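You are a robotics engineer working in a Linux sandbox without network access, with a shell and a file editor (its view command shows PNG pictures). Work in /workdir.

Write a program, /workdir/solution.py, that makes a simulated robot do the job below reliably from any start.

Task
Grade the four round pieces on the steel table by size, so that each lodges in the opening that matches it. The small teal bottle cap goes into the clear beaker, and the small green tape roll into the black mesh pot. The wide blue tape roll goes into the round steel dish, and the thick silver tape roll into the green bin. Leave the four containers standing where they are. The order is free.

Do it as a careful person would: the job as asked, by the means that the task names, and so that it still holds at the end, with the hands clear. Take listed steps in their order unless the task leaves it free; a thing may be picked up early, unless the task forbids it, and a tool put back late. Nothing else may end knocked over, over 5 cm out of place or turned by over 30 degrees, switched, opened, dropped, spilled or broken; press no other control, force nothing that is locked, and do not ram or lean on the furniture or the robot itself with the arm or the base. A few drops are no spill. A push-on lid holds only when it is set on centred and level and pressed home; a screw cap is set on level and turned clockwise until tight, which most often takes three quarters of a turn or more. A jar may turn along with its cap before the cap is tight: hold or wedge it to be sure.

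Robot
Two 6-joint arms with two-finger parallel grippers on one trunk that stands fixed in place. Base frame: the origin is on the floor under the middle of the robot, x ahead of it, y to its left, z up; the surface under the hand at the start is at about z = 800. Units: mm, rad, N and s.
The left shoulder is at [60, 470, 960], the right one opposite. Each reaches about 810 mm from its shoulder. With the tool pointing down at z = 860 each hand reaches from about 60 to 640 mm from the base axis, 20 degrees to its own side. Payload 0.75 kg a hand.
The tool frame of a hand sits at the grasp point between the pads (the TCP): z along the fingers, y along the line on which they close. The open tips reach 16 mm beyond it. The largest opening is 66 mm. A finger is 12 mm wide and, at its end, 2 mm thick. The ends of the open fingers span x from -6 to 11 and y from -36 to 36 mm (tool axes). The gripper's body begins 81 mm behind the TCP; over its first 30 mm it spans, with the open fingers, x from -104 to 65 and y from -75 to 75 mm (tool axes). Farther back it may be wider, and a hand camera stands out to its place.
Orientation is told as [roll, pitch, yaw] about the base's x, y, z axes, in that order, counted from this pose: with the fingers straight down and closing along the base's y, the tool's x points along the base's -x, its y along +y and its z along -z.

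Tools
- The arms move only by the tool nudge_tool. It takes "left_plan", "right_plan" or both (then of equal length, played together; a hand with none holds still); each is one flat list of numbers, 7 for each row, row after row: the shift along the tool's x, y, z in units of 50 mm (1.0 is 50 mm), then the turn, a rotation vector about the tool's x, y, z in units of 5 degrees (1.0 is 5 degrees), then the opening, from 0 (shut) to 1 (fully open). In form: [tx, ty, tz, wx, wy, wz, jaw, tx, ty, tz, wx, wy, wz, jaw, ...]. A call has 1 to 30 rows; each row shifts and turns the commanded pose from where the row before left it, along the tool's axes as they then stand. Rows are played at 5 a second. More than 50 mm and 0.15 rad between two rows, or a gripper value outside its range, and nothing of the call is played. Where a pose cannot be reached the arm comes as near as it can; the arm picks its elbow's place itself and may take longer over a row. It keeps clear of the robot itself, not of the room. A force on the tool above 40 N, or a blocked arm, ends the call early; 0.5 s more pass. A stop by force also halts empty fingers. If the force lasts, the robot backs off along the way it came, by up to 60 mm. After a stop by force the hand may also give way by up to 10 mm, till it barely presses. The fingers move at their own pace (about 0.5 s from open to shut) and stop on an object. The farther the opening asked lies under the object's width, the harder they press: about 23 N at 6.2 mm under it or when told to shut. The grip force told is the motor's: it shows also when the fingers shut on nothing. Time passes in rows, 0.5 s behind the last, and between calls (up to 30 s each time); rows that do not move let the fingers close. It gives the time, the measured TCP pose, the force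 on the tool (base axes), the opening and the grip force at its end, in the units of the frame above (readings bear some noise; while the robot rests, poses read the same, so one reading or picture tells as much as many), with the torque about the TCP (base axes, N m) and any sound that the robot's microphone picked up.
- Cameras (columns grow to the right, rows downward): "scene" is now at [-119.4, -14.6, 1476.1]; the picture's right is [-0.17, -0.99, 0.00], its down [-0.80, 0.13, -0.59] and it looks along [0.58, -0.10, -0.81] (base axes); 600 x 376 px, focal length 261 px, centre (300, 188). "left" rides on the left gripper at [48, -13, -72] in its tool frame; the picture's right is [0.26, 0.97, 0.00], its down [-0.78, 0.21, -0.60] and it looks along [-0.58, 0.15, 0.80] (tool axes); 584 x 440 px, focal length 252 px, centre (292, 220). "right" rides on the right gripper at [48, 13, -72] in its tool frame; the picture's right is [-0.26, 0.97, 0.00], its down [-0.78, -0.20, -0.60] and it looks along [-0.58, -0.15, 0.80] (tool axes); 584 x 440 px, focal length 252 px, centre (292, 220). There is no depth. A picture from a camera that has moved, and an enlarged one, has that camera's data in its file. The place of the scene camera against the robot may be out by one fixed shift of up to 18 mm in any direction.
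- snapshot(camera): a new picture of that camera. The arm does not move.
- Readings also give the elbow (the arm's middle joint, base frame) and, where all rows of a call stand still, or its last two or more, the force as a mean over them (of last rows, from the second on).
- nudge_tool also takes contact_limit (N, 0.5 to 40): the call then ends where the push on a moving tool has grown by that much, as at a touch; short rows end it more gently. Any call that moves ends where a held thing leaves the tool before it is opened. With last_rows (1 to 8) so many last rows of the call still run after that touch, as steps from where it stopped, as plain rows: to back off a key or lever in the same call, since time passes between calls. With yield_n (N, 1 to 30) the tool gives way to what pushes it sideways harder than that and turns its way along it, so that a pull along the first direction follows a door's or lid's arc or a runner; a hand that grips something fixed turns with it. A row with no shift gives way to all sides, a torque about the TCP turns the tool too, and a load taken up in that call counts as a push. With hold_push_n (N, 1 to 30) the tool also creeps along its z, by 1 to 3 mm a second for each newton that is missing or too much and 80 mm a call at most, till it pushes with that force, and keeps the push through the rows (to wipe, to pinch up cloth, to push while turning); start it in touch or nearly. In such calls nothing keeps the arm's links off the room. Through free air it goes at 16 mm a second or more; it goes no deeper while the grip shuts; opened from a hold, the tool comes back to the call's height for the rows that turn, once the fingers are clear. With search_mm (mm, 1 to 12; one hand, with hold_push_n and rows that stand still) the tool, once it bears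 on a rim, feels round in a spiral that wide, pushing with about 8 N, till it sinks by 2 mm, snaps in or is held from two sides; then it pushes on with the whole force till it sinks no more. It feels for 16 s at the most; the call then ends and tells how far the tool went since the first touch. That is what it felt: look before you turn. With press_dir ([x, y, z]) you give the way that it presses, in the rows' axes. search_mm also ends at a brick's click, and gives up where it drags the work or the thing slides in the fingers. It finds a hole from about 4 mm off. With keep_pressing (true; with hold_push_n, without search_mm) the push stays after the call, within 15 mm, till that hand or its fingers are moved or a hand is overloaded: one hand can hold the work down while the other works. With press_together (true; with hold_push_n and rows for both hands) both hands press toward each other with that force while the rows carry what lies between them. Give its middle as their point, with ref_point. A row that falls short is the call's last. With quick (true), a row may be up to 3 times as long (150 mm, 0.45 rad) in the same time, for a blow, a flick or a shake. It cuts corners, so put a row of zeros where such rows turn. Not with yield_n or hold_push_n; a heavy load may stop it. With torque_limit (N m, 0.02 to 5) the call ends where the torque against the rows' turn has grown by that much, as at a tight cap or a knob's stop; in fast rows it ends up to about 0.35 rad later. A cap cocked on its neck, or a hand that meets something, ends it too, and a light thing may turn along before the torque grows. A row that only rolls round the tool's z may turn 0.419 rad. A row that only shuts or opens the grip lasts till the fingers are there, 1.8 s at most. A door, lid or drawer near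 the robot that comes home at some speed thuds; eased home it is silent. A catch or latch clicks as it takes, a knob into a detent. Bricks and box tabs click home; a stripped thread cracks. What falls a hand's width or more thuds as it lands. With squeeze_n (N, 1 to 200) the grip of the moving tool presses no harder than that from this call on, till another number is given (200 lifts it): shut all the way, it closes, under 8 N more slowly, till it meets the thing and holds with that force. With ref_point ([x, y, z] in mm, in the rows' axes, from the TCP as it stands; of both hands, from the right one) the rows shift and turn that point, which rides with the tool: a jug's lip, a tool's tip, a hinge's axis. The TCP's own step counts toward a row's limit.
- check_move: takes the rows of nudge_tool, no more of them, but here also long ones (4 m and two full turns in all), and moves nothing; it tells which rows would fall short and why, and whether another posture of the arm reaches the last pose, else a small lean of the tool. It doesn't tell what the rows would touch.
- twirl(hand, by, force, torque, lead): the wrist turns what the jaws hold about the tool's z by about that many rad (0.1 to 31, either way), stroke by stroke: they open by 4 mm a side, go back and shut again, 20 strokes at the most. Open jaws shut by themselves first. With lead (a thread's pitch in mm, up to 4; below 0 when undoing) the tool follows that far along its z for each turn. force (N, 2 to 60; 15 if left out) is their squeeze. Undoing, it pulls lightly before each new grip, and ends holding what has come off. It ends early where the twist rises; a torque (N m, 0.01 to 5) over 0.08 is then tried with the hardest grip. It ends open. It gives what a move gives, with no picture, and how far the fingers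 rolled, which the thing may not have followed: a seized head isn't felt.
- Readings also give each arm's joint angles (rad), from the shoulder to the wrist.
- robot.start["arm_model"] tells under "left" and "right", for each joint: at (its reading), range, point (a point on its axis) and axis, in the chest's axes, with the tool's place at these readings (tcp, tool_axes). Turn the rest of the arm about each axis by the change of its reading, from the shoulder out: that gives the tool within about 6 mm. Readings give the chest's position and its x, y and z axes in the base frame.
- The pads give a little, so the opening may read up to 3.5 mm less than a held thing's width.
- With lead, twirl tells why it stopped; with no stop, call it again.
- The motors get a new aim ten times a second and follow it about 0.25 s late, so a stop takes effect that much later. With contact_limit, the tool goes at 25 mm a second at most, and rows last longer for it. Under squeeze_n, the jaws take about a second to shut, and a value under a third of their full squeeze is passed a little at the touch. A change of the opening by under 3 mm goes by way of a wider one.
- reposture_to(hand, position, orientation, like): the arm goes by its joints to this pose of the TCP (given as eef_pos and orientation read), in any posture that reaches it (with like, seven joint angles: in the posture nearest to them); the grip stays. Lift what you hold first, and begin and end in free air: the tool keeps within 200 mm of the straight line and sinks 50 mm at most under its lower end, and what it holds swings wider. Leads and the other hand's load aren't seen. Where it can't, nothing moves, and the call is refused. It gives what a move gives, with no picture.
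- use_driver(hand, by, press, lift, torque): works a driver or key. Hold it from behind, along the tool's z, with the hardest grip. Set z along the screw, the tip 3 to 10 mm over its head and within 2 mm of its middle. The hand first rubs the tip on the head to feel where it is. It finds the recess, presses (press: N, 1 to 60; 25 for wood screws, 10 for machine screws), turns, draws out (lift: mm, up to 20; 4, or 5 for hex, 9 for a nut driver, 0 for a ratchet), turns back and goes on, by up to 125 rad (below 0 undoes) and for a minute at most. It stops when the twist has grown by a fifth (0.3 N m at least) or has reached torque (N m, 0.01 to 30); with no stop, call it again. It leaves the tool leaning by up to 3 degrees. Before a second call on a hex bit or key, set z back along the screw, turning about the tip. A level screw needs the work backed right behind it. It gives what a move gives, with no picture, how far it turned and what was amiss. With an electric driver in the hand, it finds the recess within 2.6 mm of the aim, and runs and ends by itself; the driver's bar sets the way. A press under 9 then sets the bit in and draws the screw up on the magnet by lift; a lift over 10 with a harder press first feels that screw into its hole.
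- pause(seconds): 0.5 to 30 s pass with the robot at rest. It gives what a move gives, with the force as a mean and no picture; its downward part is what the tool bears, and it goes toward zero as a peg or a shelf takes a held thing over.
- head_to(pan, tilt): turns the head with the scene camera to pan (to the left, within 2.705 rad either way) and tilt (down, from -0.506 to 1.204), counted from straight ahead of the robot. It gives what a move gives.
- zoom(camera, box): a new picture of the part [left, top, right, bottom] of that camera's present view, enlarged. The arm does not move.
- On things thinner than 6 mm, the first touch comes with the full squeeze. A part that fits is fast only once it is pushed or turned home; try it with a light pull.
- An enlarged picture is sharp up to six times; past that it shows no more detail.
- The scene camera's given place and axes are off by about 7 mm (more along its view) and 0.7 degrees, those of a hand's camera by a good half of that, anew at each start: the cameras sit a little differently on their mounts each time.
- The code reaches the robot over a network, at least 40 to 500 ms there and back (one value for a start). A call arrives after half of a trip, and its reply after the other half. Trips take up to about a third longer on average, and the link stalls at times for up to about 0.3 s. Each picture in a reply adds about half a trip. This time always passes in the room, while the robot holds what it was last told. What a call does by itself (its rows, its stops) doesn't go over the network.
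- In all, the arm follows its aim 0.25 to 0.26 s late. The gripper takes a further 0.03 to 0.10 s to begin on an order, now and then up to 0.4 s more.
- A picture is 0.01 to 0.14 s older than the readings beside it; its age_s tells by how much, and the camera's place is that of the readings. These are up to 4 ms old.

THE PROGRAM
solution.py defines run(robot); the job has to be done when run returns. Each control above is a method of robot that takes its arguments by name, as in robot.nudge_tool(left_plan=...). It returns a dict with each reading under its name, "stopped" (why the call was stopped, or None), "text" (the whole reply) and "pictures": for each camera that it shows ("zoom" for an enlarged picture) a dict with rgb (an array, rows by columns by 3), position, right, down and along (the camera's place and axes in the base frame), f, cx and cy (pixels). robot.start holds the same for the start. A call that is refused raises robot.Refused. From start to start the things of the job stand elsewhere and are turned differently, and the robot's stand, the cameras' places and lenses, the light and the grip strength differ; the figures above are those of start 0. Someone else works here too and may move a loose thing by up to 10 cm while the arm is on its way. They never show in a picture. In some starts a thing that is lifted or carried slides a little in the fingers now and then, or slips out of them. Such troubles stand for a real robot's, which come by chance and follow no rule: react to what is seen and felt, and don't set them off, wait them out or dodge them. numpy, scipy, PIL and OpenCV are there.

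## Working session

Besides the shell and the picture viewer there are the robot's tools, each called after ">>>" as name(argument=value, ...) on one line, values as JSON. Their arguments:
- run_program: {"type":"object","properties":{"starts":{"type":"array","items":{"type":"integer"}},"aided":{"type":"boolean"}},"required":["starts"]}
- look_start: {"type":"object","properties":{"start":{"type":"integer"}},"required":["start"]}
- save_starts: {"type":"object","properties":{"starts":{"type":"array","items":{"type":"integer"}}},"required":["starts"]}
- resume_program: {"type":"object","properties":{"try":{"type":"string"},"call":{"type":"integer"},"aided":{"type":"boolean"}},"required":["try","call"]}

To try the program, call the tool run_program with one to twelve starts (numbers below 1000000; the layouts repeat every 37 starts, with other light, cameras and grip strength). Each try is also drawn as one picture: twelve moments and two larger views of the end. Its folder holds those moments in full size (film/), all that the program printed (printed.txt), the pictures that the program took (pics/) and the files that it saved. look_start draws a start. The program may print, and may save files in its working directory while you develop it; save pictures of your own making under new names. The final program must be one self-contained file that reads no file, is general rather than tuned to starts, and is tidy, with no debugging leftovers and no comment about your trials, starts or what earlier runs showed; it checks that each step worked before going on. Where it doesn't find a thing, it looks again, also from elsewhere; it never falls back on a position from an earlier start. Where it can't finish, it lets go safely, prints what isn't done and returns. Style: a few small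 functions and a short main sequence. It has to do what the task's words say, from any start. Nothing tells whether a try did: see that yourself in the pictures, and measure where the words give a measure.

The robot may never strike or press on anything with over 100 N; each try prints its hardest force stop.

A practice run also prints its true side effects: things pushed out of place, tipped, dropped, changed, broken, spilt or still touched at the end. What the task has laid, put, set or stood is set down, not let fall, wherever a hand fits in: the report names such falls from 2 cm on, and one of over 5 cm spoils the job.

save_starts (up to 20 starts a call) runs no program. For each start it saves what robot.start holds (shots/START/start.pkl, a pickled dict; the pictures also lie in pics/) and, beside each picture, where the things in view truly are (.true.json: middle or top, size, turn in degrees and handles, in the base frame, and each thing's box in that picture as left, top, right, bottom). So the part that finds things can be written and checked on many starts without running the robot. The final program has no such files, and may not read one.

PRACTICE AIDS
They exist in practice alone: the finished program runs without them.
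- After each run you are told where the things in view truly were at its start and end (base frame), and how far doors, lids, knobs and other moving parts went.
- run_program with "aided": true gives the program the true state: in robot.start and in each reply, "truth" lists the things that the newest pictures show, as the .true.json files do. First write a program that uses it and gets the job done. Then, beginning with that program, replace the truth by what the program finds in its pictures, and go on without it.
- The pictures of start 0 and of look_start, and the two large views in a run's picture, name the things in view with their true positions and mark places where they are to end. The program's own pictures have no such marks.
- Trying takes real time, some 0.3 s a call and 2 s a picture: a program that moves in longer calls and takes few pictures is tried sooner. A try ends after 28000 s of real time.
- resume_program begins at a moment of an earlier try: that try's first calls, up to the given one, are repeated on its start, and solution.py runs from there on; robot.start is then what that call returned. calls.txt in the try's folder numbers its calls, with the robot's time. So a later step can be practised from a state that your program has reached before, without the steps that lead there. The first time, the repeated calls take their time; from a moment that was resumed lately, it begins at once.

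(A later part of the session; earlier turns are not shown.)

```bash
cd /workdir; ls; ls dev runs; cat solution.py; cat dev/base.py; cat dev/fit.py
```

```text
dev
pics
runs
shots
solution.py
start0
dev:
a.txt
b.txt
base.py
col.py
fit.py
handerr.py
hands_0.pkl
hands_7.pkl
mont.py
mounts.pkl
prof.py
reach.py
scenes.pkl
tips0.py

runs:
002_start0
003_start0
004_start0
005_start0
005_start1
005_start10
005_start14
005_start16
005_start17
005_start19
005_start2
005_start3
005_start5
005_start6
005_start7
import numpy as np, time, pickle
from scipy.spatial.transform import Rotation as Rot
R0=np.diag([-1.,1,-1])
def pose(r,h):
    return np.array(r[h+'_eef_pos']), Rot.from_euler('xyz',r[h+'_orientation']).as_matrix()@R0
def rows(p,R,p1,R1,jaw,step=40,astep=0.12):
    rv=Rot.from_matrix(R.T@R1).as_rotvec()
    n=int(max(1,np.ceil(np.linalg.norm(p1-p)/step),np.ceil(np.linalg.norm(rv)/astep)))
    out=[];Rc=R
    for i in range(n):
        out+=list(Rc.T@(p1-p)/n/50)+list(np.degrees(rv)/n/5)+[jaw]
        Rc=Rc@Rot.from_rotvec(rv/n).as_matrix()
    return [float(v) for v in out]
def E(r,p,y): return Rot.from_euler('xyz',[r,p,y],degrees=True).as_matrix()@R0
def proj(c,P):
    d=np.asarray(P)-c['position']
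    z=d@c['along']
    return np.stack([c['cx']+c['f']*(d@c['right'])/z, c['cy']+c['f']*(d@c['down'])/z],-1)
class Arm:
    def __init__(s,robot,h):
        s.robot=robot;s.h=h;s.p,s.R=pose(robot.start,h);s.jaw=1;s.r=robot.start
    def go(s,p=None,R=None,jaw=None,step=40,**kw):
        p=s.p if p is None else np.array(p,float);R=s.R if R is None else R
        if jaw is not None:s.jaw=jaw
        pl=rows(s.p,s.R,p,R,s.jaw,step)
        for i in range(0,len(pl),210):
            s.r=s.robot.nudge_tool(**{s.h+'_plan':pl[i:i+210]},**kw)
            if s.r['stopped']:break
        s.p,s.R=p,R
        m,M=pose(s.r,s.h)
        print(s.h,'t',s.r['clock'],'cmd',np.round(p,1),'err',np.round(m-p,1),np.round(np.degrees(Rot.from_matrix(M@R.T).as_rotvec()),1),'F',s.r[s.h+'_ft_force'],'open',s.r[s.h+'_opening'],s.r[s.h+'_finger_force'],s.r['stopped'] or '')
        if s.r['stopped']:
            print(s.r['text']); s.p,s.R=m,M
        return s.r
LOG=[]
def keep(tag,r,arm=None):
    c=list(r['pictures'].values())[0]
    LOG.append(dict(tag=tag,cam=c,truth=r.get('truth'),r={k:v for k,v in (arm.r if arm else {}).items() if k not in('pictures','text','arm_model')}))
    return c
def dump(): pickle.dump(LOG,open('log.pkl','wb'))
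def tilt_for(d,z,lim=575):
    for t in range(0,60):
        a=np.radians(t)
        if np.hypot(d-200*np.sin(a),z+200*np.cos(a)-960)<lim:break
    return t
def run(robot):
    A={h:Arm(robot,h) for h in('left','right')}
    T={t['name']:np.array(t['centre']) for t in robot.start['truth']}
    S={'left':np.array([60,470.]),'right':np.array([60,-470.])}
    def park(h):
        s=np.sign(S[h][1]);A[h].go([250,s*450,1120],E(0,0,0),1)
    for h in A:park(h)
    robot.head_to(pan=-0.15,tilt=0.85)
    r=robot.snapshot(camera='scene');c=keep('scene',r)
    k=900/c['f'];w,hh=600/k,376/k
    for i in(-1,0):
        for j in(-1,0):
            keep('tile',robot.zoom(camera='scene',box=[300+i*w,188+j*hh,300+(i+1)*w,188+(j+1)*hh]))
    u,v=proj(c,T['green parts bin']);k=1200/c['f'];w,hh=300/k,188/k
    keep('binzoom',robot.zoom(camera='scene',box=[u-w,v-hh,u+w,v+hh]))
    pairs=[('lid','lab beaker',935),('insulating tape','pen pot',935),('masking tape','steel parts dish',890),('duct tape','green parts bin',990)]
    last=None
    for a,b,z in pairs:
        h=min(S,key=lambda h:max(np.hypot(*(T[a][:2]-S[h])),np.hypot(*(T[b][:2]-S[h]))))
        if last and last!=h:park(last)
        last=h;arm=A[h]
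        t=max(tilt_for(np.hypot(*(T[a][:2]-S[h])),900),tilt_for(np.hypot(*(T[b][:2]-S[h])),z))
        for n,zs in((a,(990,900 if a!='duct tape' else 920)),(b,(max(990,z+40),z+10))):
            d=T[n][:2]-S[h];y=np.degrees(np.arctan2(d[1],d[0]));R=E(0,-t,y)
            for zz in zs:
                arm.go([*T[n][:2],zz],R);keep(n,robot.snapshot(camera=h),arm)
            arm.go([*T[n][:2],1010],R)
    dump()
import numpy as np, time, pickle
from scipy.spatial.transform import Rotation as Rot
R0=np.diag([-1.,1,-1])
def pose(r,h):
    return np.array(r[h+'_eef_pos']), Rot.from_euler('xyz',r[h+'_orientation']).as_matrix()@R0
def rows(p,R,p1,R1,jaw,step=40,astep=0.12):
    rv=Rot.from_matrix(R.T@R1).as_rotvec()
    n=int(max(1,np.ceil(np.linalg.norm(p1-p)/step),np.ceil(np.linalg.norm(rv)/astep)))
    out=[];Rc=R
    for i in range(n):
        out+=list(Rc.T@(p1-p)/n/50)+list(np.degrees(rv)/n/5)+[jaw]
        Rc=Rc@Rot.from_rotvec(rv/n).as_matrix()
    return [float(v) for v in out]
def E(r,p,y): return Rot.from_euler('xyz',[r,p,y],degrees=True).as_matrix()@R0
def proj(c,P):
    d=np.asarray(P)-c['position']
    z=d@c['along']
    return np.stack([c['cx']+c['f']*(d@c['right'])/z, c['cy']+c['f']*(d@c['down'])/z],-1)
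class Arm:
    def __init__(s,robot,h):
        s.robot=robot;s.h=h;s.p,s.R=pose(robot.start,h);s.jaw=1;s.r=robot.start
    def go(s,p=None,R=None,jaw=None,step=40,**kw):
        p=s.p if p is None else np.array(p,float);R=s.R if R is None else R
        if jaw is not None:s.jaw=jaw
        pl=rows(s.p,s.R,p,R,s.jaw,step)
        for i in range(0,len(pl),210):
            s.r=s.robot.nudge_tool(**{s.h+'_plan':pl[i:i+210]},**kw)
            if s.r['stopped']:break
        s.p,s.R=p,R
        m,M=pose(s.r,s.h)
        print(s.h,'t',s.r['clock'],'cmd',np.round(p,1),'err',np.round(m-p,1),np.round(np.degrees(Rot.from_matrix(M@R.T).as_rotvec()),1),'F',s.r[s.h+'_ft_force'],'open',s.r[s.h+'_opening'],s.r[s.h+'_finger_force'],s.r['stopped'] or '')
        if s.r['stopped']:
            print(s.r['text']); s.p,s.R=m,M
        return s.r
LOG=[]
def keep(tag,r,arm=None):
    c=list(r['pictures'].values())[0]
    LOG.append(dict(tag=tag,cam=c,truth=r.get('truth'),r={k:v for k,v in (arm.r if arm else {}).items() if k not in('pictures','text','arm_model')}))
    return c
def dump(): pickle.dump(LOG,open('log.pkl','wb'))
import pickle,numpy as np,cv2,sys
from scipy.ndimage import map_coordinates,gaussian_filter
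from scipy.optimize import least_squares
from scipy.spatial.transform import Rotation as Rot
sys.path.insert(0,'/workdir/dev')
from base import proj,pose
def mosaic(t):
    c=dict(t[0]);c['rgb']=np.vstack([np.hstack([t[0]['rgb'],t[2]['rgb']]),np.hstack([t[1]['rgb'],t[3]['rgb']])]);return c
def corr(c,x):
    R=Rot.from_rotvec(np.radians(x[3:6])).as_matrix();d=dict(c)
    d['position']=c['position']+x[:3]
    for k in('right','down','along'):d[k]=R@c[k]
    return d
def logim(rgb):
    L=np.log(rgb.astype('float32')+10);ch=L-L.mean(-1,keepdims=True)
    return L-np.median(ch.reshape(-1,3),0)
def samp(im,uv):
    return np.stack([map_coordinates(im[...,k],[uv[...,1]-.5,uv[...,0]-.5],order=1,mode='nearest') for k in range(im.shape[-1])],-1)
def centre(t):
    c=np.array(t['centre'][:2])
    if t['name']=='lab beaker':
        a=np.radians(t['yaw']);c=c+2*np.array([np.cos(a),np.sin(a)])
    return c
# name,r,z,kind,arc
RINGS=[['masking tape',56,825,'chroma','far'],['masking tape',56,800,'chroma','near'],['masking tape',40,825,'chroma','all'],
['insulating tape',31,819,'chroma','far'],['insulating tape',31,800,'chroma','near'],['insulating tape',18,819,'chroma','all'],
['duct tape',40,848,'chroma','all'],['lid',19.5,824,'chroma','far'],['lid',20,800,'chroma','near'],
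['lab beaker',34.5,894,'dark','all'],['pen pot',39,896,'dark','all'],['steel parts dish',73,842,'edge','far']]
TH=np.radians(np.arange(0,360,5));U=np.stack([np.cos(TH),np.sin(TH)],1)
def ringpts(c,xy,r,z,arc):
    P=np.c_[xy+r*U,np.full(len(U),z)];f=((c['position']-P)[:,:2]*U).sum(1)
    return P,(np.ones(len(U),bool) if arc=='all' else f>15 if arc=='near' else f<-15)
def edges(c,L,xy,r,z,kind,arc,W,mask=None):
    P,ok=ringpts(c,xy,r,z,arc);uv=proj(c,P);t=np.roll(uv,-1,0)-np.roll(uv,1,0);n=np.stack([t[:,1],-t[:,0]],1);n/=np.linalg.norm(n,axis=1)[:,None]
    s=np.arange(-W,W+.01,.25);Q=uv[:,None]+s[None,:,None]*n[:,None]
    if kind=='chroma':
        C=L-L.mean(-1,keepdims=True);resp=np.linalg.norm(samp(C,Q+n[:,None])-samp(C,Q-n[:,None]),axis=-1);th=.1
    else:
        G=L.mean(-1,keepdims=True);w=max(2,2.5*c['f']/np.linalg.norm(P[0]-c['position']))
        if kind=='dark':resp=(np.minimum(samp(G,Q+w*n[:,None]),samp(G,Q-w*n[:,None]))-(samp(G,Q)+samp(G,Q+.3*w*n[:,None])+samp(G,Q-.3*w*n[:,None]))/3)[...,0];th=.1
        else:resp=abs(samp(G,Q+n[:,None])-samp(G,Q-n[:,None]))[...,0];th=.1
    k=resp.argmax(1);h,w=L.shape[:2]
    ok&=(resp.max(1)>th)&(k>0)&(k<len(s)-1)&(uv[:,0]>4)&(uv[:,0]<w-4)&(uv[:,1]>4)&(uv[:,1]<h-4)&((P-c['position'])@c['along']>20)
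    if mask is not None: ok&=~mask[np.clip(uv[:,1].astype(int),0,h-1),np.clip(uv[:,0].astype(int),0,w-1)]
    return np.where(ok)[0],Q[np.arange(len(k)),k][ok],n[ok]
def calib(c,truth,x0,Ws=(8,5,3,2),mask=None,rings=RINGS,prior=(30,30,30,5,5,5)):
    T={t['name']:centre(t) for t in truth};L=gaussian_filter(logim(c['rgb']),(.7,.7,0));x=np.array(x0,float)
    for W in Ws:
        cc=corr(c,x);obs=[(g,)+edges(cc,L,T[g[0]],*g[1:],W,mask) for g in rings if g[0] in T]
        def res(x,split=False):
            cc=corr(c,x);o=[((proj(cc,ringpts(cc,T[g[0]],g[1],g[2],'all')[0][i])-q)*n).sum(1) for g,i,q,n in obs]
            return o if split else np.concatenate(o+[x/np.array(prior)*.5])
        x=least_squares(res,x,loss='cauchy',f_scale=W/4).x
    return x,obs,res(x,True),T
def rough(c,truth):
    L=logim(c['rgb']);T={t['name']:t for t in truth};b=cv2.GaussianBlur(np.clip(L[...,2]-L[...,0]-.4,0,.2),(0,0),1)[...,None];best=(-1,)
    P=np.c_[centre(T['masking tape'])+48*U,np.full(72,822)];P2=np.c_[centre(T['lid'])+12*U,np.full(72,818)]
    for dx in range(-40,41,2):
        for dy in range(-40,41,2):
            s=samp(b,proj(c,np.r_[P,P2]-[dx,dy,0])).mean()
            if s>best[0]:best=(s,dx,dy)
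    return [best[1],best[2],0,0,0,0]
if __name__=='__main__':
    out={};dr={}
    for s in (0,1,2,3,5,6,7,10,14,16,17,19):
        G=pickle.load(open(f'/workdir/runs/005_start{s}/log.pkl','rb'));c=mosaic([e['cam'] for e in G if e['tag']=='tile']);tr=G[0]['truth']
        x,obs,r,T=calib(c,tr,rough(c,tr),Ws=(10,8,5,3,2));out[s]=(c,tr,x)
        print(s,np.round(x,1),'rms',np.round(np.sqrt(np.mean(np.concatenate(r)**2)),2))
        for k,(o,rr) in enumerate(zip(obs,r)):dr.setdefault(str(o[0]),[]).append((np.median(rr) if len(rr) else np.nan,len(rr)))
    for k,v in dr.items():print(k,np.round(np.nanmean(v,0),2),np.round(np.nanstd(v,0),2))
    pickle.dump(out,open('/workdir/dev/scenes.pkl','wb'))
```

View /workdir/start0/pics/000_scene.png

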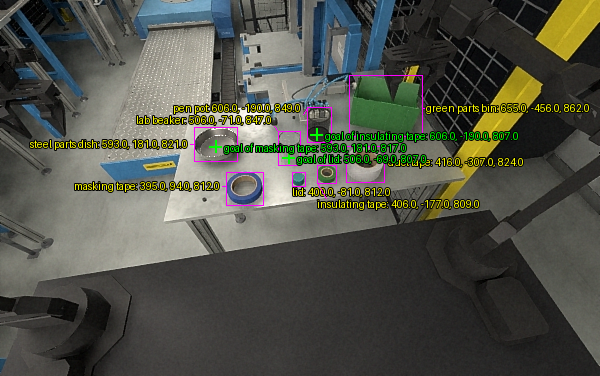

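```bash
cd /workdir; cat dev/mont.py; python3 - <<'E'
import pickle,numpy as np,cv2
from PIL import Image
S=pickle.load(open('dev/scenes.pkl','rb'))
ims=[S[s][0]['rgb'] for s in (1,5)]
Image.fromarray(np.vstack(ims)).save('/tmp/a.png')
G=pickle.load(open('runs/005_start1/log.pkl','rb'))
ims=[e['cam']['rgb'] for e in G[6:]]
print(len(ims))
Image.fromarray(np.vstack([np.hstack(ims[i:i+4]) for i in range(0,16,4)])).resize((1752,1320)).save('/tmp/b.png')
print(G[0]['truth'])
E
cat runs/004_start0/printed.txt | head -50; ls runs/004_start0
```

```text
import sys,numpy as np
from PIL import Image, ImageDraw
def mont(files,out,cols=3,scale=1.0,gamma=1.0):
    ims=[Image.open(f).convert('RGB') for f in files]
    w=int(max(i.width for i in ims)*scale);h=int(max(i.height for i in ims)*scale)
    rows=(len(ims)+cols-1)//cols
    M=Image.new('RGB',(w*cols,h*rows))
    for k,(i,f) in enumerate(zip(ims,files)):
        if scale!=1:i=i.resize((int(i.width*scale),int(i.height*scale)),Image.LANCZOS)
        if gamma!=1:i=Image.fromarray((255*(np.asarray(i)/255.)**gamma).astype('uint8'))
        ImageDraw.Draw(i).text((3,3),'/'.join(f.split('/')[-3:]).replace('/pics',''),fill=(255,255,0))
        M.paste(i,((k%cols)*w,(k//cols)*h))
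    M.save(out)
if __name__=='__main__':
    mont(sys.argv[5:],sys.argv[1],int(sys.argv[2]),float(sys.argv[3]),float(sys.argv[4]))
16
[{'name': 'lid', 'centre': [400.0, 10.0, 812.0], 'size': [40.0, 40.0, 24.0], 'yaw': -90.0, 'tilt': 0, 'foot_top_z': [800.0, 824.0]}, {'name': 'lab beaker', 'centre': [591.0, 22.0, 847.0], 'size': [75.0, 71.0, 95.0], 'yaw': -61.0, 'tilt': 0, 'foot_top_z': [800.0, 895.0]}, {'name': 'insulating tape', 'centre': [411.0, -223.0, 809.0], 'size': [62.0, 62.0, 19.0], 'yaw': -121.0, 'tilt': 0, 'foot_top_z': [800.0, 819.0]}, {'name': 'pen pot', 'centre': [507.0, -96.0, 849.0], 'size': [80.0, 80.0, 98.0], 'yaw': 175.0, 'tilt': 0, 'foot_top_z': [800.0, 898.0]}, {'name': 'masking tape', 'centre': [410.0, 134.0, 812.0], 'size': [112.0, 112.0, 25.0], 'yaw': -92.0, 'tilt': 0, 'foot_top_z': [800.0, 825.0]}, {'name': 'steel parts dish', 'centre': [635.0, 227.0, 821.0], 'size': [150.0, 146.0, 42.0], 'yaw': 23.0, 'tilt': 0, 'foot_top_z': [800.0, 842.0]}, {'name': 'duct tape', 'centre': [382.0, -411.0, 824.0], 'size': [115.0, 115.0, 48.0], 'yaw': -43.0, 'tilt': 0, 'foot_top_z': [800.0, 848.0]}, {'name': 'green parts bin', 'centre': [615.0, -391.0, 862.0], 'size': [150.0, 235.0, 125.0], 'yaw': 169.0, 'tilt': 0, 'foot_top_z': [800.0, 925.0], 'handles': [[637.0, -279.0, 865.0]]}]
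left t 3.5 cmd [ 300.  100. 1100.] err [ 0.8  1.6 -1.9] [ 0.6 -0.7  0.5] F [-9.7, 16.0, -10.7] open 66.0 0.1 
left t 7.4 cmd [ 300.    0. 1020.] err [2.5 1.6 0.9] [ 0.9 -1.1 -0.3] F [1.2, -1.4, 5.4] open 0.0 17.8 
left t 8.4 cmd [ 300.    0. 1020.] err [ 2.7  0.6 -0.6] [ 0.8 -0.8 -0.1] F [1.1, -0.2, 6.7] open 0.0 18.2 
left t 12.6 cmd [ 300.  300. 1100.] err [ 1.1 -2.5 -6.4] [0.7 0.6 0.4] F [-1.5, 0.1, -7.6] open 65.6 0.0 
right t 15.1 cmd [ 400.  -81. 1000.] err [-0.3 -2.6  0.4] [-0.5 -0.2 -0.3] F [-17.6, -19.7, -9.1] open 66.0 0.2 
right t 16.1 cmd [ 400.  -81. 1000.] err [ 0.2 -1.9 -0.1] [-0.4 -0.3 -0.1] F [-14.6, -17.1, -7.2] open 66.0 0.0 
right t 18.1 cmd [400. -81. 920.] err [1.5 0.3 6.7] [-0.  -0.7 -0. ] F [4.3, 3.1, 7.3] open 66.0 0.0 
right t 19.1 cmd [400. -81. 920.] err [1.1 0.1 5.3] [-0.  -0.7  0.1] F [3.1, 3.7, 5.9] open 66.0 0.1 
right t 21.1 cmd [400. -81. 870.] err [1.8 0.8 6. ] [-0.  -0.7  0.1] F [2.3, 4.3, 5.9] open 66.0 0.0 
right t 22.2 cmd [400. -81. 870.] err [1.6 0.6 4.7] [-0.  -0.7  0.1] F [2.6, 3.6, 5.5] open 66.0 0.1 
right t 24.3 cmd [400. -81. 828.] err [2.2 1.7 5.6] [ 0.1 -0.6  0.1] F [2.7, 4.6, 5.2] open 66.0 0.0 
right t 25.5 cmd [400. -81. 828.] err [2.3 1.  4.6] [ 0.1 -0.6  0.1] F [2.8, 2.7, 5.6] open 66.0 0.1 
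right t 28.2 cmd [400. -81. 828.] err [2.6 0.  2.9] [ 0.1 -0.5  0.3] F [5.8, 6.4, 6.6] open 39.2 13.3 
right t 31.0 cmd [400. -81. 960.] err [  1.1  -1.7 -21.4] [-2.1  1.3  0.1] F [-0.9, -1.5, -9.0] open 39.2 13.4 
right t 33.6 cmd [506. -71. 960.] err [-2.7 -0.7 -1.4] [-0.7  0.4  0.2] F [-21.4, -19.8, -4.8] open 39.2 13.7 
right t 34.9 cmd [506. -71. 960.] err [-2.  -0.2 -1.1] [-0.7  0.4  0.2] F [-19.9, -17.9, -4.7] open 39.2 13.5 
right t 37.0 cmd [506. -71. 925.] err [0.6 1.4 4.8] [-0.  -0.2  0.3] F [4.3, 5.3, 6.7] open 39.2 14.1 
right t 38.1 cmd [506. -71. 925.] err [0.6 1.1 3.7] [-0.1 -0.2  0.1] F [3.9, 5.6, 7.0] open 39.2 13.1 
right t 40.5 cmd [506. -71. 905.] err [0.9 1.3 5. ] [-0.  -0.3  0.1] F [4.1, 4.2, 6.5] open 39.2 13.2 
right t 41.7 cmd [506. -71. 905.] err [0.8 1.  4.3] [-0.  -0.3  0.1] F [4.1, 3.6, 6.0] open 39.2 14.1 
right t 43.8 cmd [506. -71. 905.] err [0.9 0.6 3.4] [-0.1 -0.2  0.1] F [4.3, 4.5, 5.9] open 46.0 0.0 
right t 45.8 cmd [506. -71. 960.] err [ -0.4  -1.  -10.4] [-1.   0.7  0. ] F [-15.0, -13.7, -7.4] open 46.0 0.1 
right t 48.7 cmd [ 391.1 -159.4  960. ] err [  3.6   0.2 -11.9] [-0.9  0.6  0.1] F [16.1, 13.9, 0.2] open 33.2 0.0 
right t 49.9 cmd [ 391.1 -159.4  960. ] err [  3.3   0.1 -11.9] [-0.9  0.6  0.1] F [15.8, 12.0, 0.4] open 33.2 0.1 
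right t 52.0 cmd [ 391.1 -159.4  870. ] err [2.5 0.2 6.3] [ 0.3 -0.6  0.2] F [4.0, 3.1, 5.3] open 33.2 0.0 
right t 53.0 cmd [ 391.1 -159.4  870. ] err [2.7 0.1 5.8] [ 0.3 -0.6  0.2] F [2.8, 2.5, 5.3] open 33.2 0.0 
right t 55.3 cmd [ 391.1 -159.4  823. ] err [2.8 0.8 5.8] [ 0.3 -0.5  0.3] F [2.5, 3.0, 6.1] open 33.2 0.2 
right t 56.5 cmd [ 391.1 -159.4  823. ] err [3.1 0.8 4.6] [ 0.3 -0.5  0.3] F [2.5, 3.0, 6.0] open 33.2 0.1 
right t 58.8 cmd [ 391.1 -159.4  823. ] err [ 2.8 -0.5  2.7] [ 0.1 -0.6  0.2] F [0.7, 0.3, 5.4] open 14.0 17.5 
right t 61.6 cmd [ 391.1 -159.4  960. ] err [ -0.1  -2.9 -18.6] [-1.6  1.1  0.1] F [-0.6, -0.4, -9.5] open 13.8 17.3 
right t 65.3 cmd [ 596.  -170.4  960. ] err [-1.3  1.7 -0.6] [-0.4  0.2  0.3] F [-30.8, -16.5, -9.0] open 13.8 17.8 
right t 66.4 cmd [ 596.  -170.4  960. ] err [-0.9  1.7 -0.6] [-0.3  0.2  0.4] F [-30.5, -16.1, -7.9] open 13.8 17.9 
right t 68.5 cmd [ 596.  -170.4  912. ] err [-1.3  1.8 46.6] [-0.3  0.3  0.3] F [-24.7, -14.7, -8.9] open 13.8 17.5 stopped in row 2 (right hand): the force on the tool changed by as much as was asked; the commanded pose now lies on the row's line, as far along as the tool got
clock: 68.5
left_eef_pos: [300.5, 299.7, 1098.6]
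left_orientation: [0.009, 0.009, -0.778]
left_ft_force: [2.6, -2.7, 4.4]
left_wrist_torque: [0.22, 0.38, 0.02]
left_opening: 65.6
left_finger_force: 0.1
left_joint angles: [0.623, -0.202, 0.0, 1.663, -0.01, 1.688, -0.157]
left_elbow: [58.9, 470.9, 1266.0]
right_eef_pos: [594.7, -168.6, 958.6]
right_orientation: [-0.002, -0.254, 0.48]
right_ft_force: [-24.7, -14.7, -8.9]
right_wrist_torque: [0.11, -0.31, -0.03]
right_opening: 13.8
right_finger_force: 17.5
right_joint angles: [0.517, 0.862, 0.0, 0.567, -0.012, 1.459, 0.035]
right_elbow: [292.1, -338.1, 1109.9]
calls.txt
film
film.png
log.pkl
pics
printed.txt
solution.py
```

View /tmp/a.png

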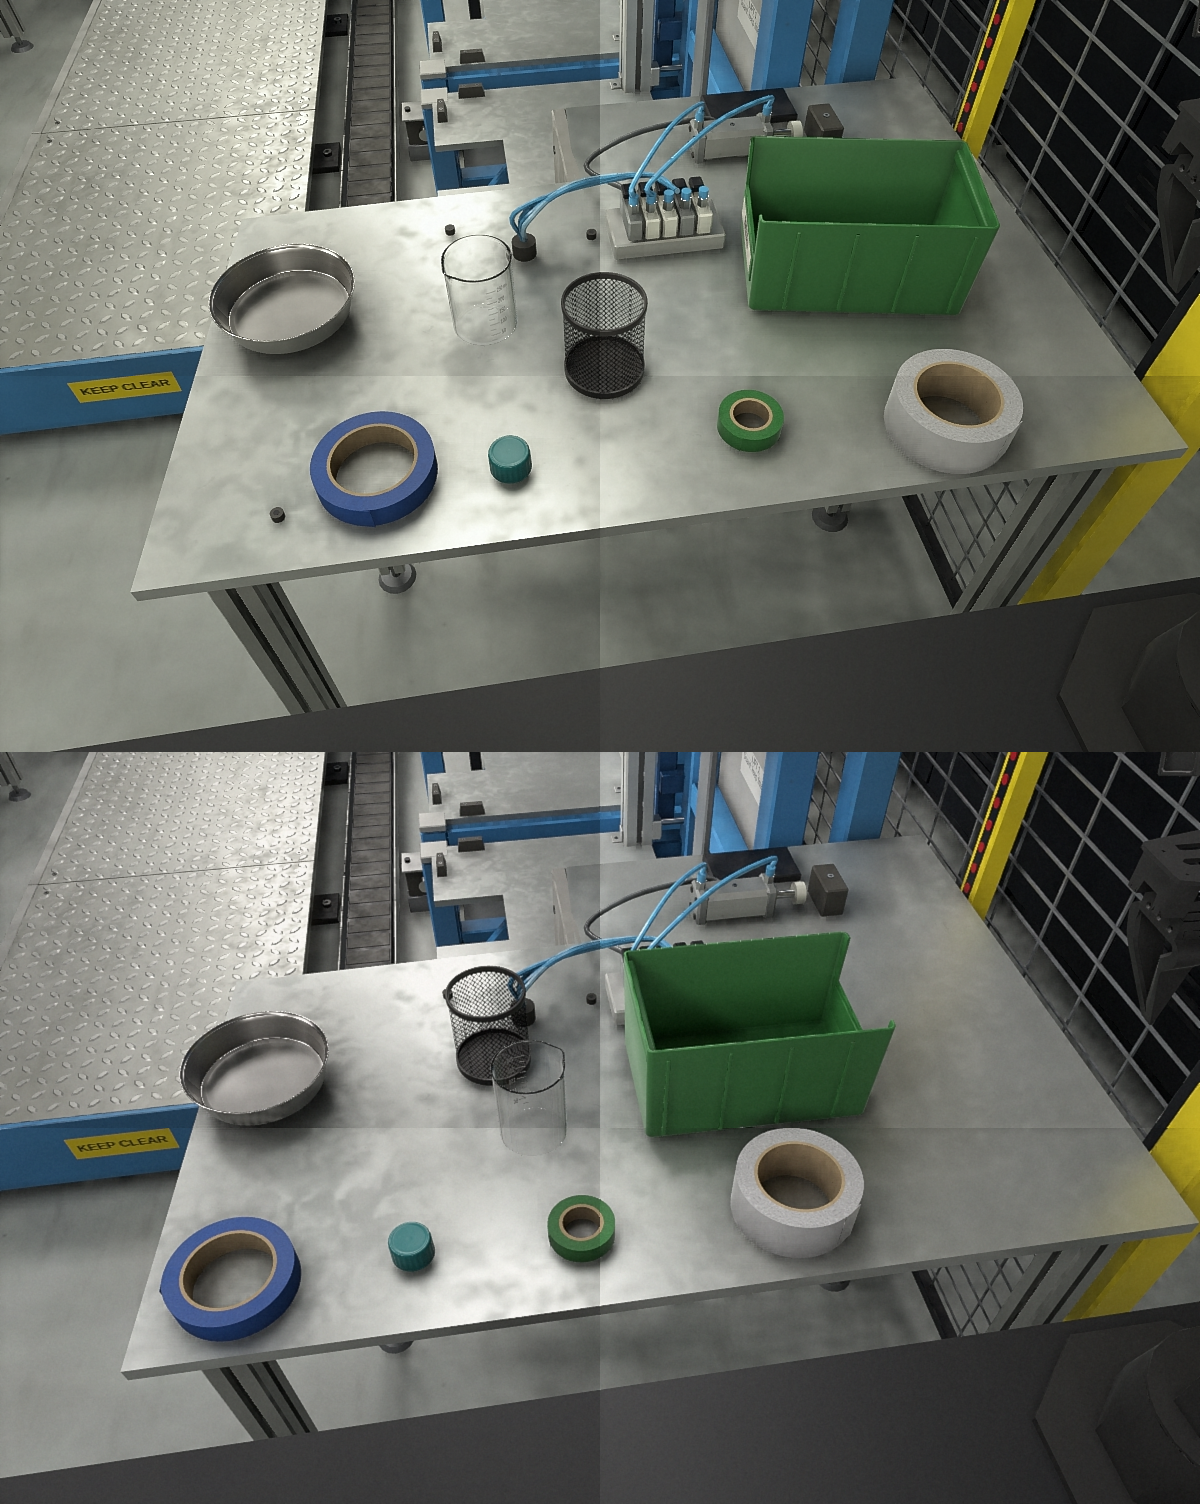

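View /tmp/b.png

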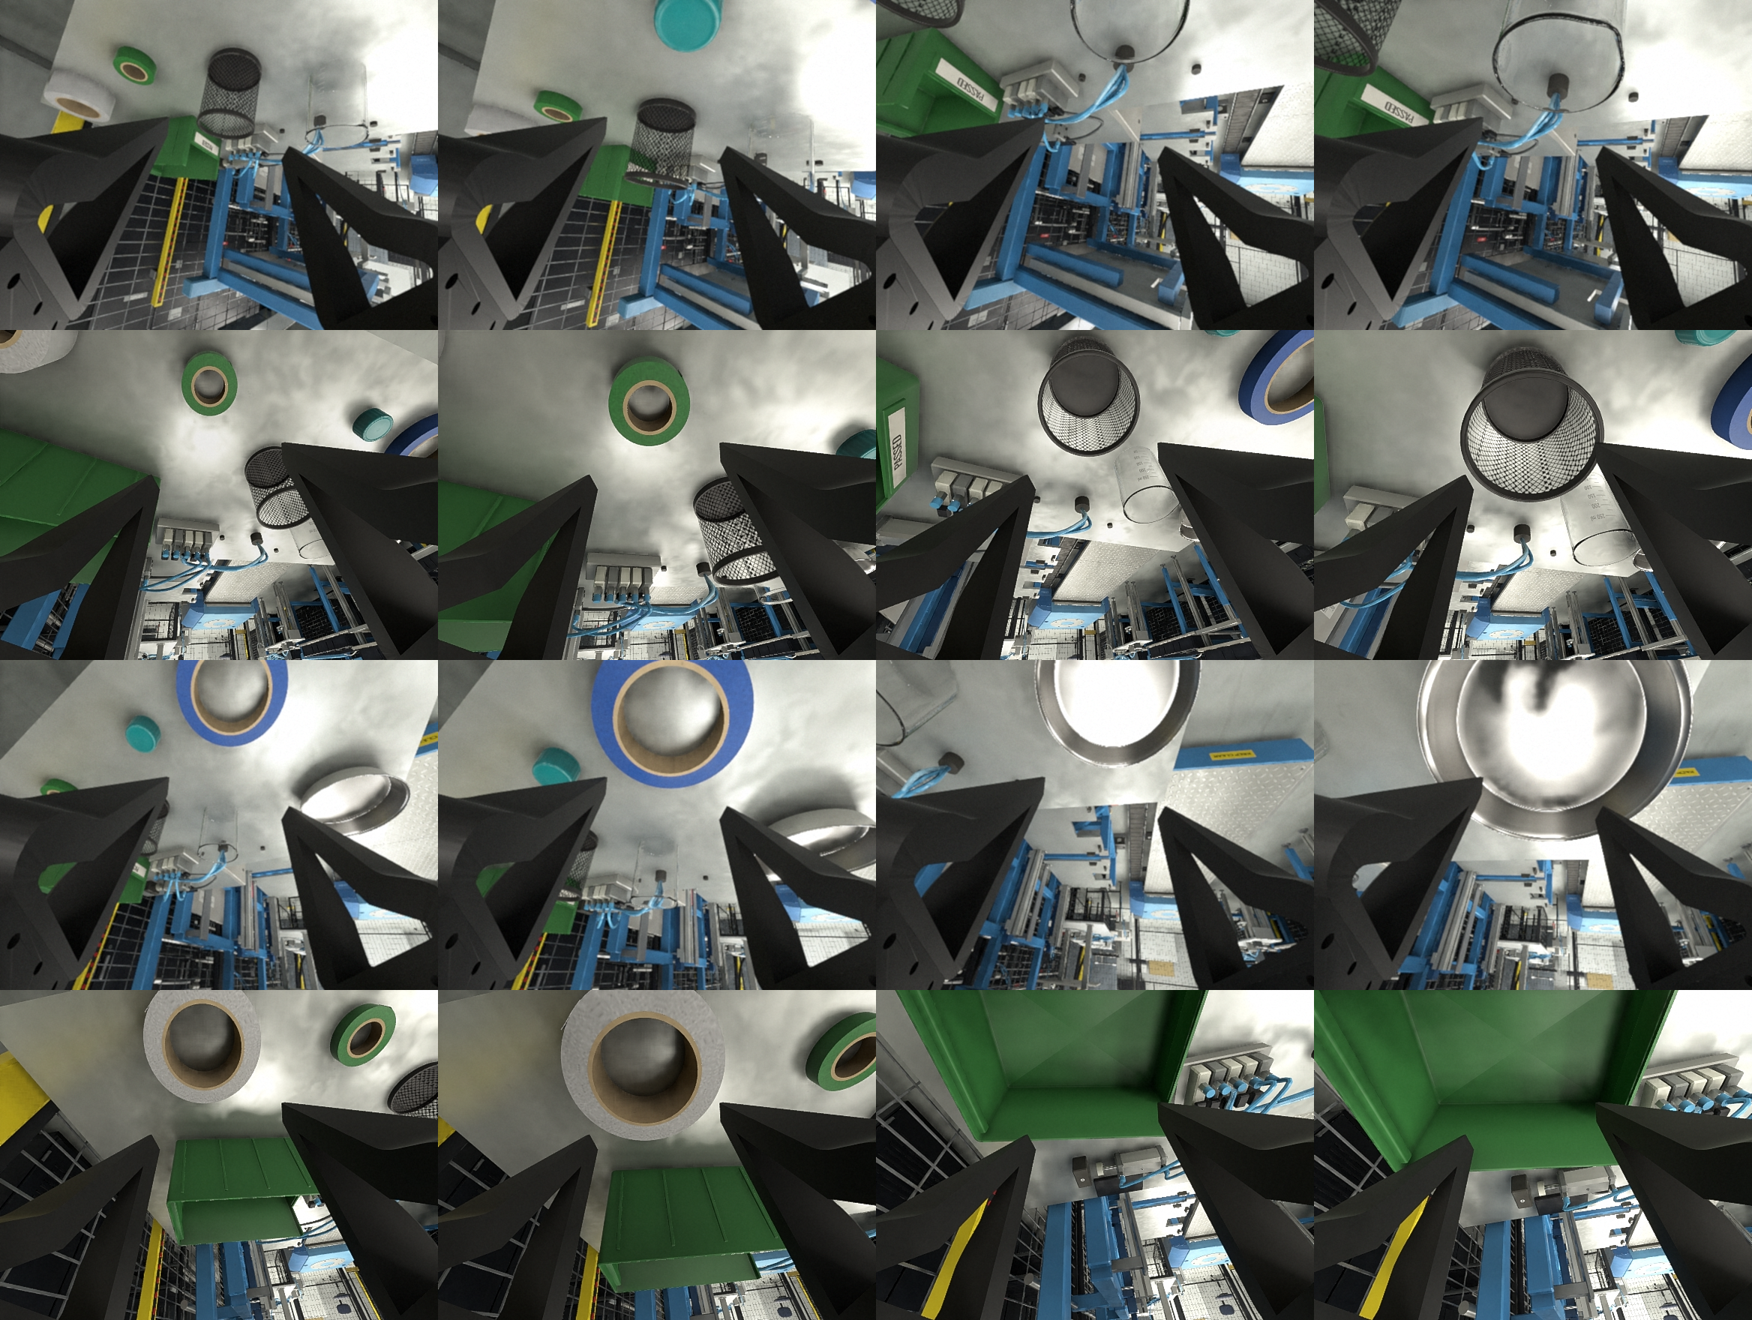

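```bash
cd /workdir; python3 - <<'E'
import pickle,numpy as np,cv2
from PIL import Image
G=pickle.load(open('runs/004_start0/log.pkl','rb'))
sel=[e for e in G if e['cam']['rgb'].shape[0]==440 and 5<e['r'].get('right_opening',66)<45 and e['r'].get('right_finger_force',0)>5]
for e in sel:print(e['tag'],e['r']['right_eef_pos'],np.round(np.degrees(e['r']['right_orientation'])),e['r']['right_opening'])
ims=[e['cam']['rgb'] for e in sel]
while len(ims)%4:ims.append(ims[0]*0)
M=np.vstack([np.hstack(ims[i:i+4]) for i in range(0,len(ims),4)])
Image.fromarray(M).resize((M.shape[1]*2//3,M.shape[0]*2//3)).save('/tmp/b.png')
for s in (5,6,17):
    G=pickle.load(open(f'runs/005_start{s}/log.pkl','rb'))
    T={t['name']:np.array(t['centre']) for t in G[0]['truth']}
    for i,e in enumerate(G):
        for t in e['truth'] or []:
            if t['name'] in T and np.linalg.norm(T[t['name']]-t['centre'])>5:
                print(s,i,e['tag'],t['name'],T[t['name']],t['centre'],e['r'].get('left_eef_pos'),e['r'].get('right_eef_pos'),e['r'].get('clock'));T[t['name']]=np.array(t['centre'])
E
```

```text
capheld [402.6, -81.0, 830.9] [-0. -0. 49.] 39.2
caplift [401.1, -82.7, 938.6] [-0.  2. 49.] 39.2
overbeaker [504.0, -71.2, 958.9] [ -0. -14.  42.] 39.2
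overbeaker [506.6, -69.9, 928.7] [ -0. -15.  42.] 39.2
inbeaker [506.8, -70.0, 909.3] [ -0. -15.  42.] 39.2
held [393.9, -159.9, 825.7] [-0. -1. 41.] 14.0
lift [391.0, -162.3, 941.4] [-1.  2. 40.] 13.8
overpot [595.1, -168.7, 959.4] [ -0. -15.  28.] 13.8
inpot [595.0, -168.5, 964.6] [ -0. -15.  27.] 13.8
held [400.0, -262.3, 850.0] [ 0. -1. 24.] 18.4
lift [395.7, -265.8, 988.8] [-0.  2. 24.] 18.4
overbin [636.2, -390.6, 1006.5] [  0.  -9. -20.] 18.2
inbin [636.7, -391.0, 985.2] [ -1.  -7. -19.] 18.4
5 17 steel parts dish steel parts dish [586. 249. 821.] [614.0, 192.0, 821.0] [580.7, 249.5, 884.1] [251.1, -450.9, 1116.9] 42.3
5 18 duct tape steel parts dish [614. 192. 821.] [627.0, 166.0, 821.0] [250.0, 451.7, 1104.6] [343.3, -263.3, 991.7] 48.9
6 9 lab beaker lab beaker [597. -63. 847.] [570.0, -139.0, 847.0] [249.9, 452.4, 1117.6] [596.3, -59.2, 948.3] 18.2
17 9 lab beaker lab beaker [ 524. -141.  847.] [470.0, -127.0, 847.0] [248.8, 452.0, 1115.3] [522.5, -139.0, 936.4] 14.4
```

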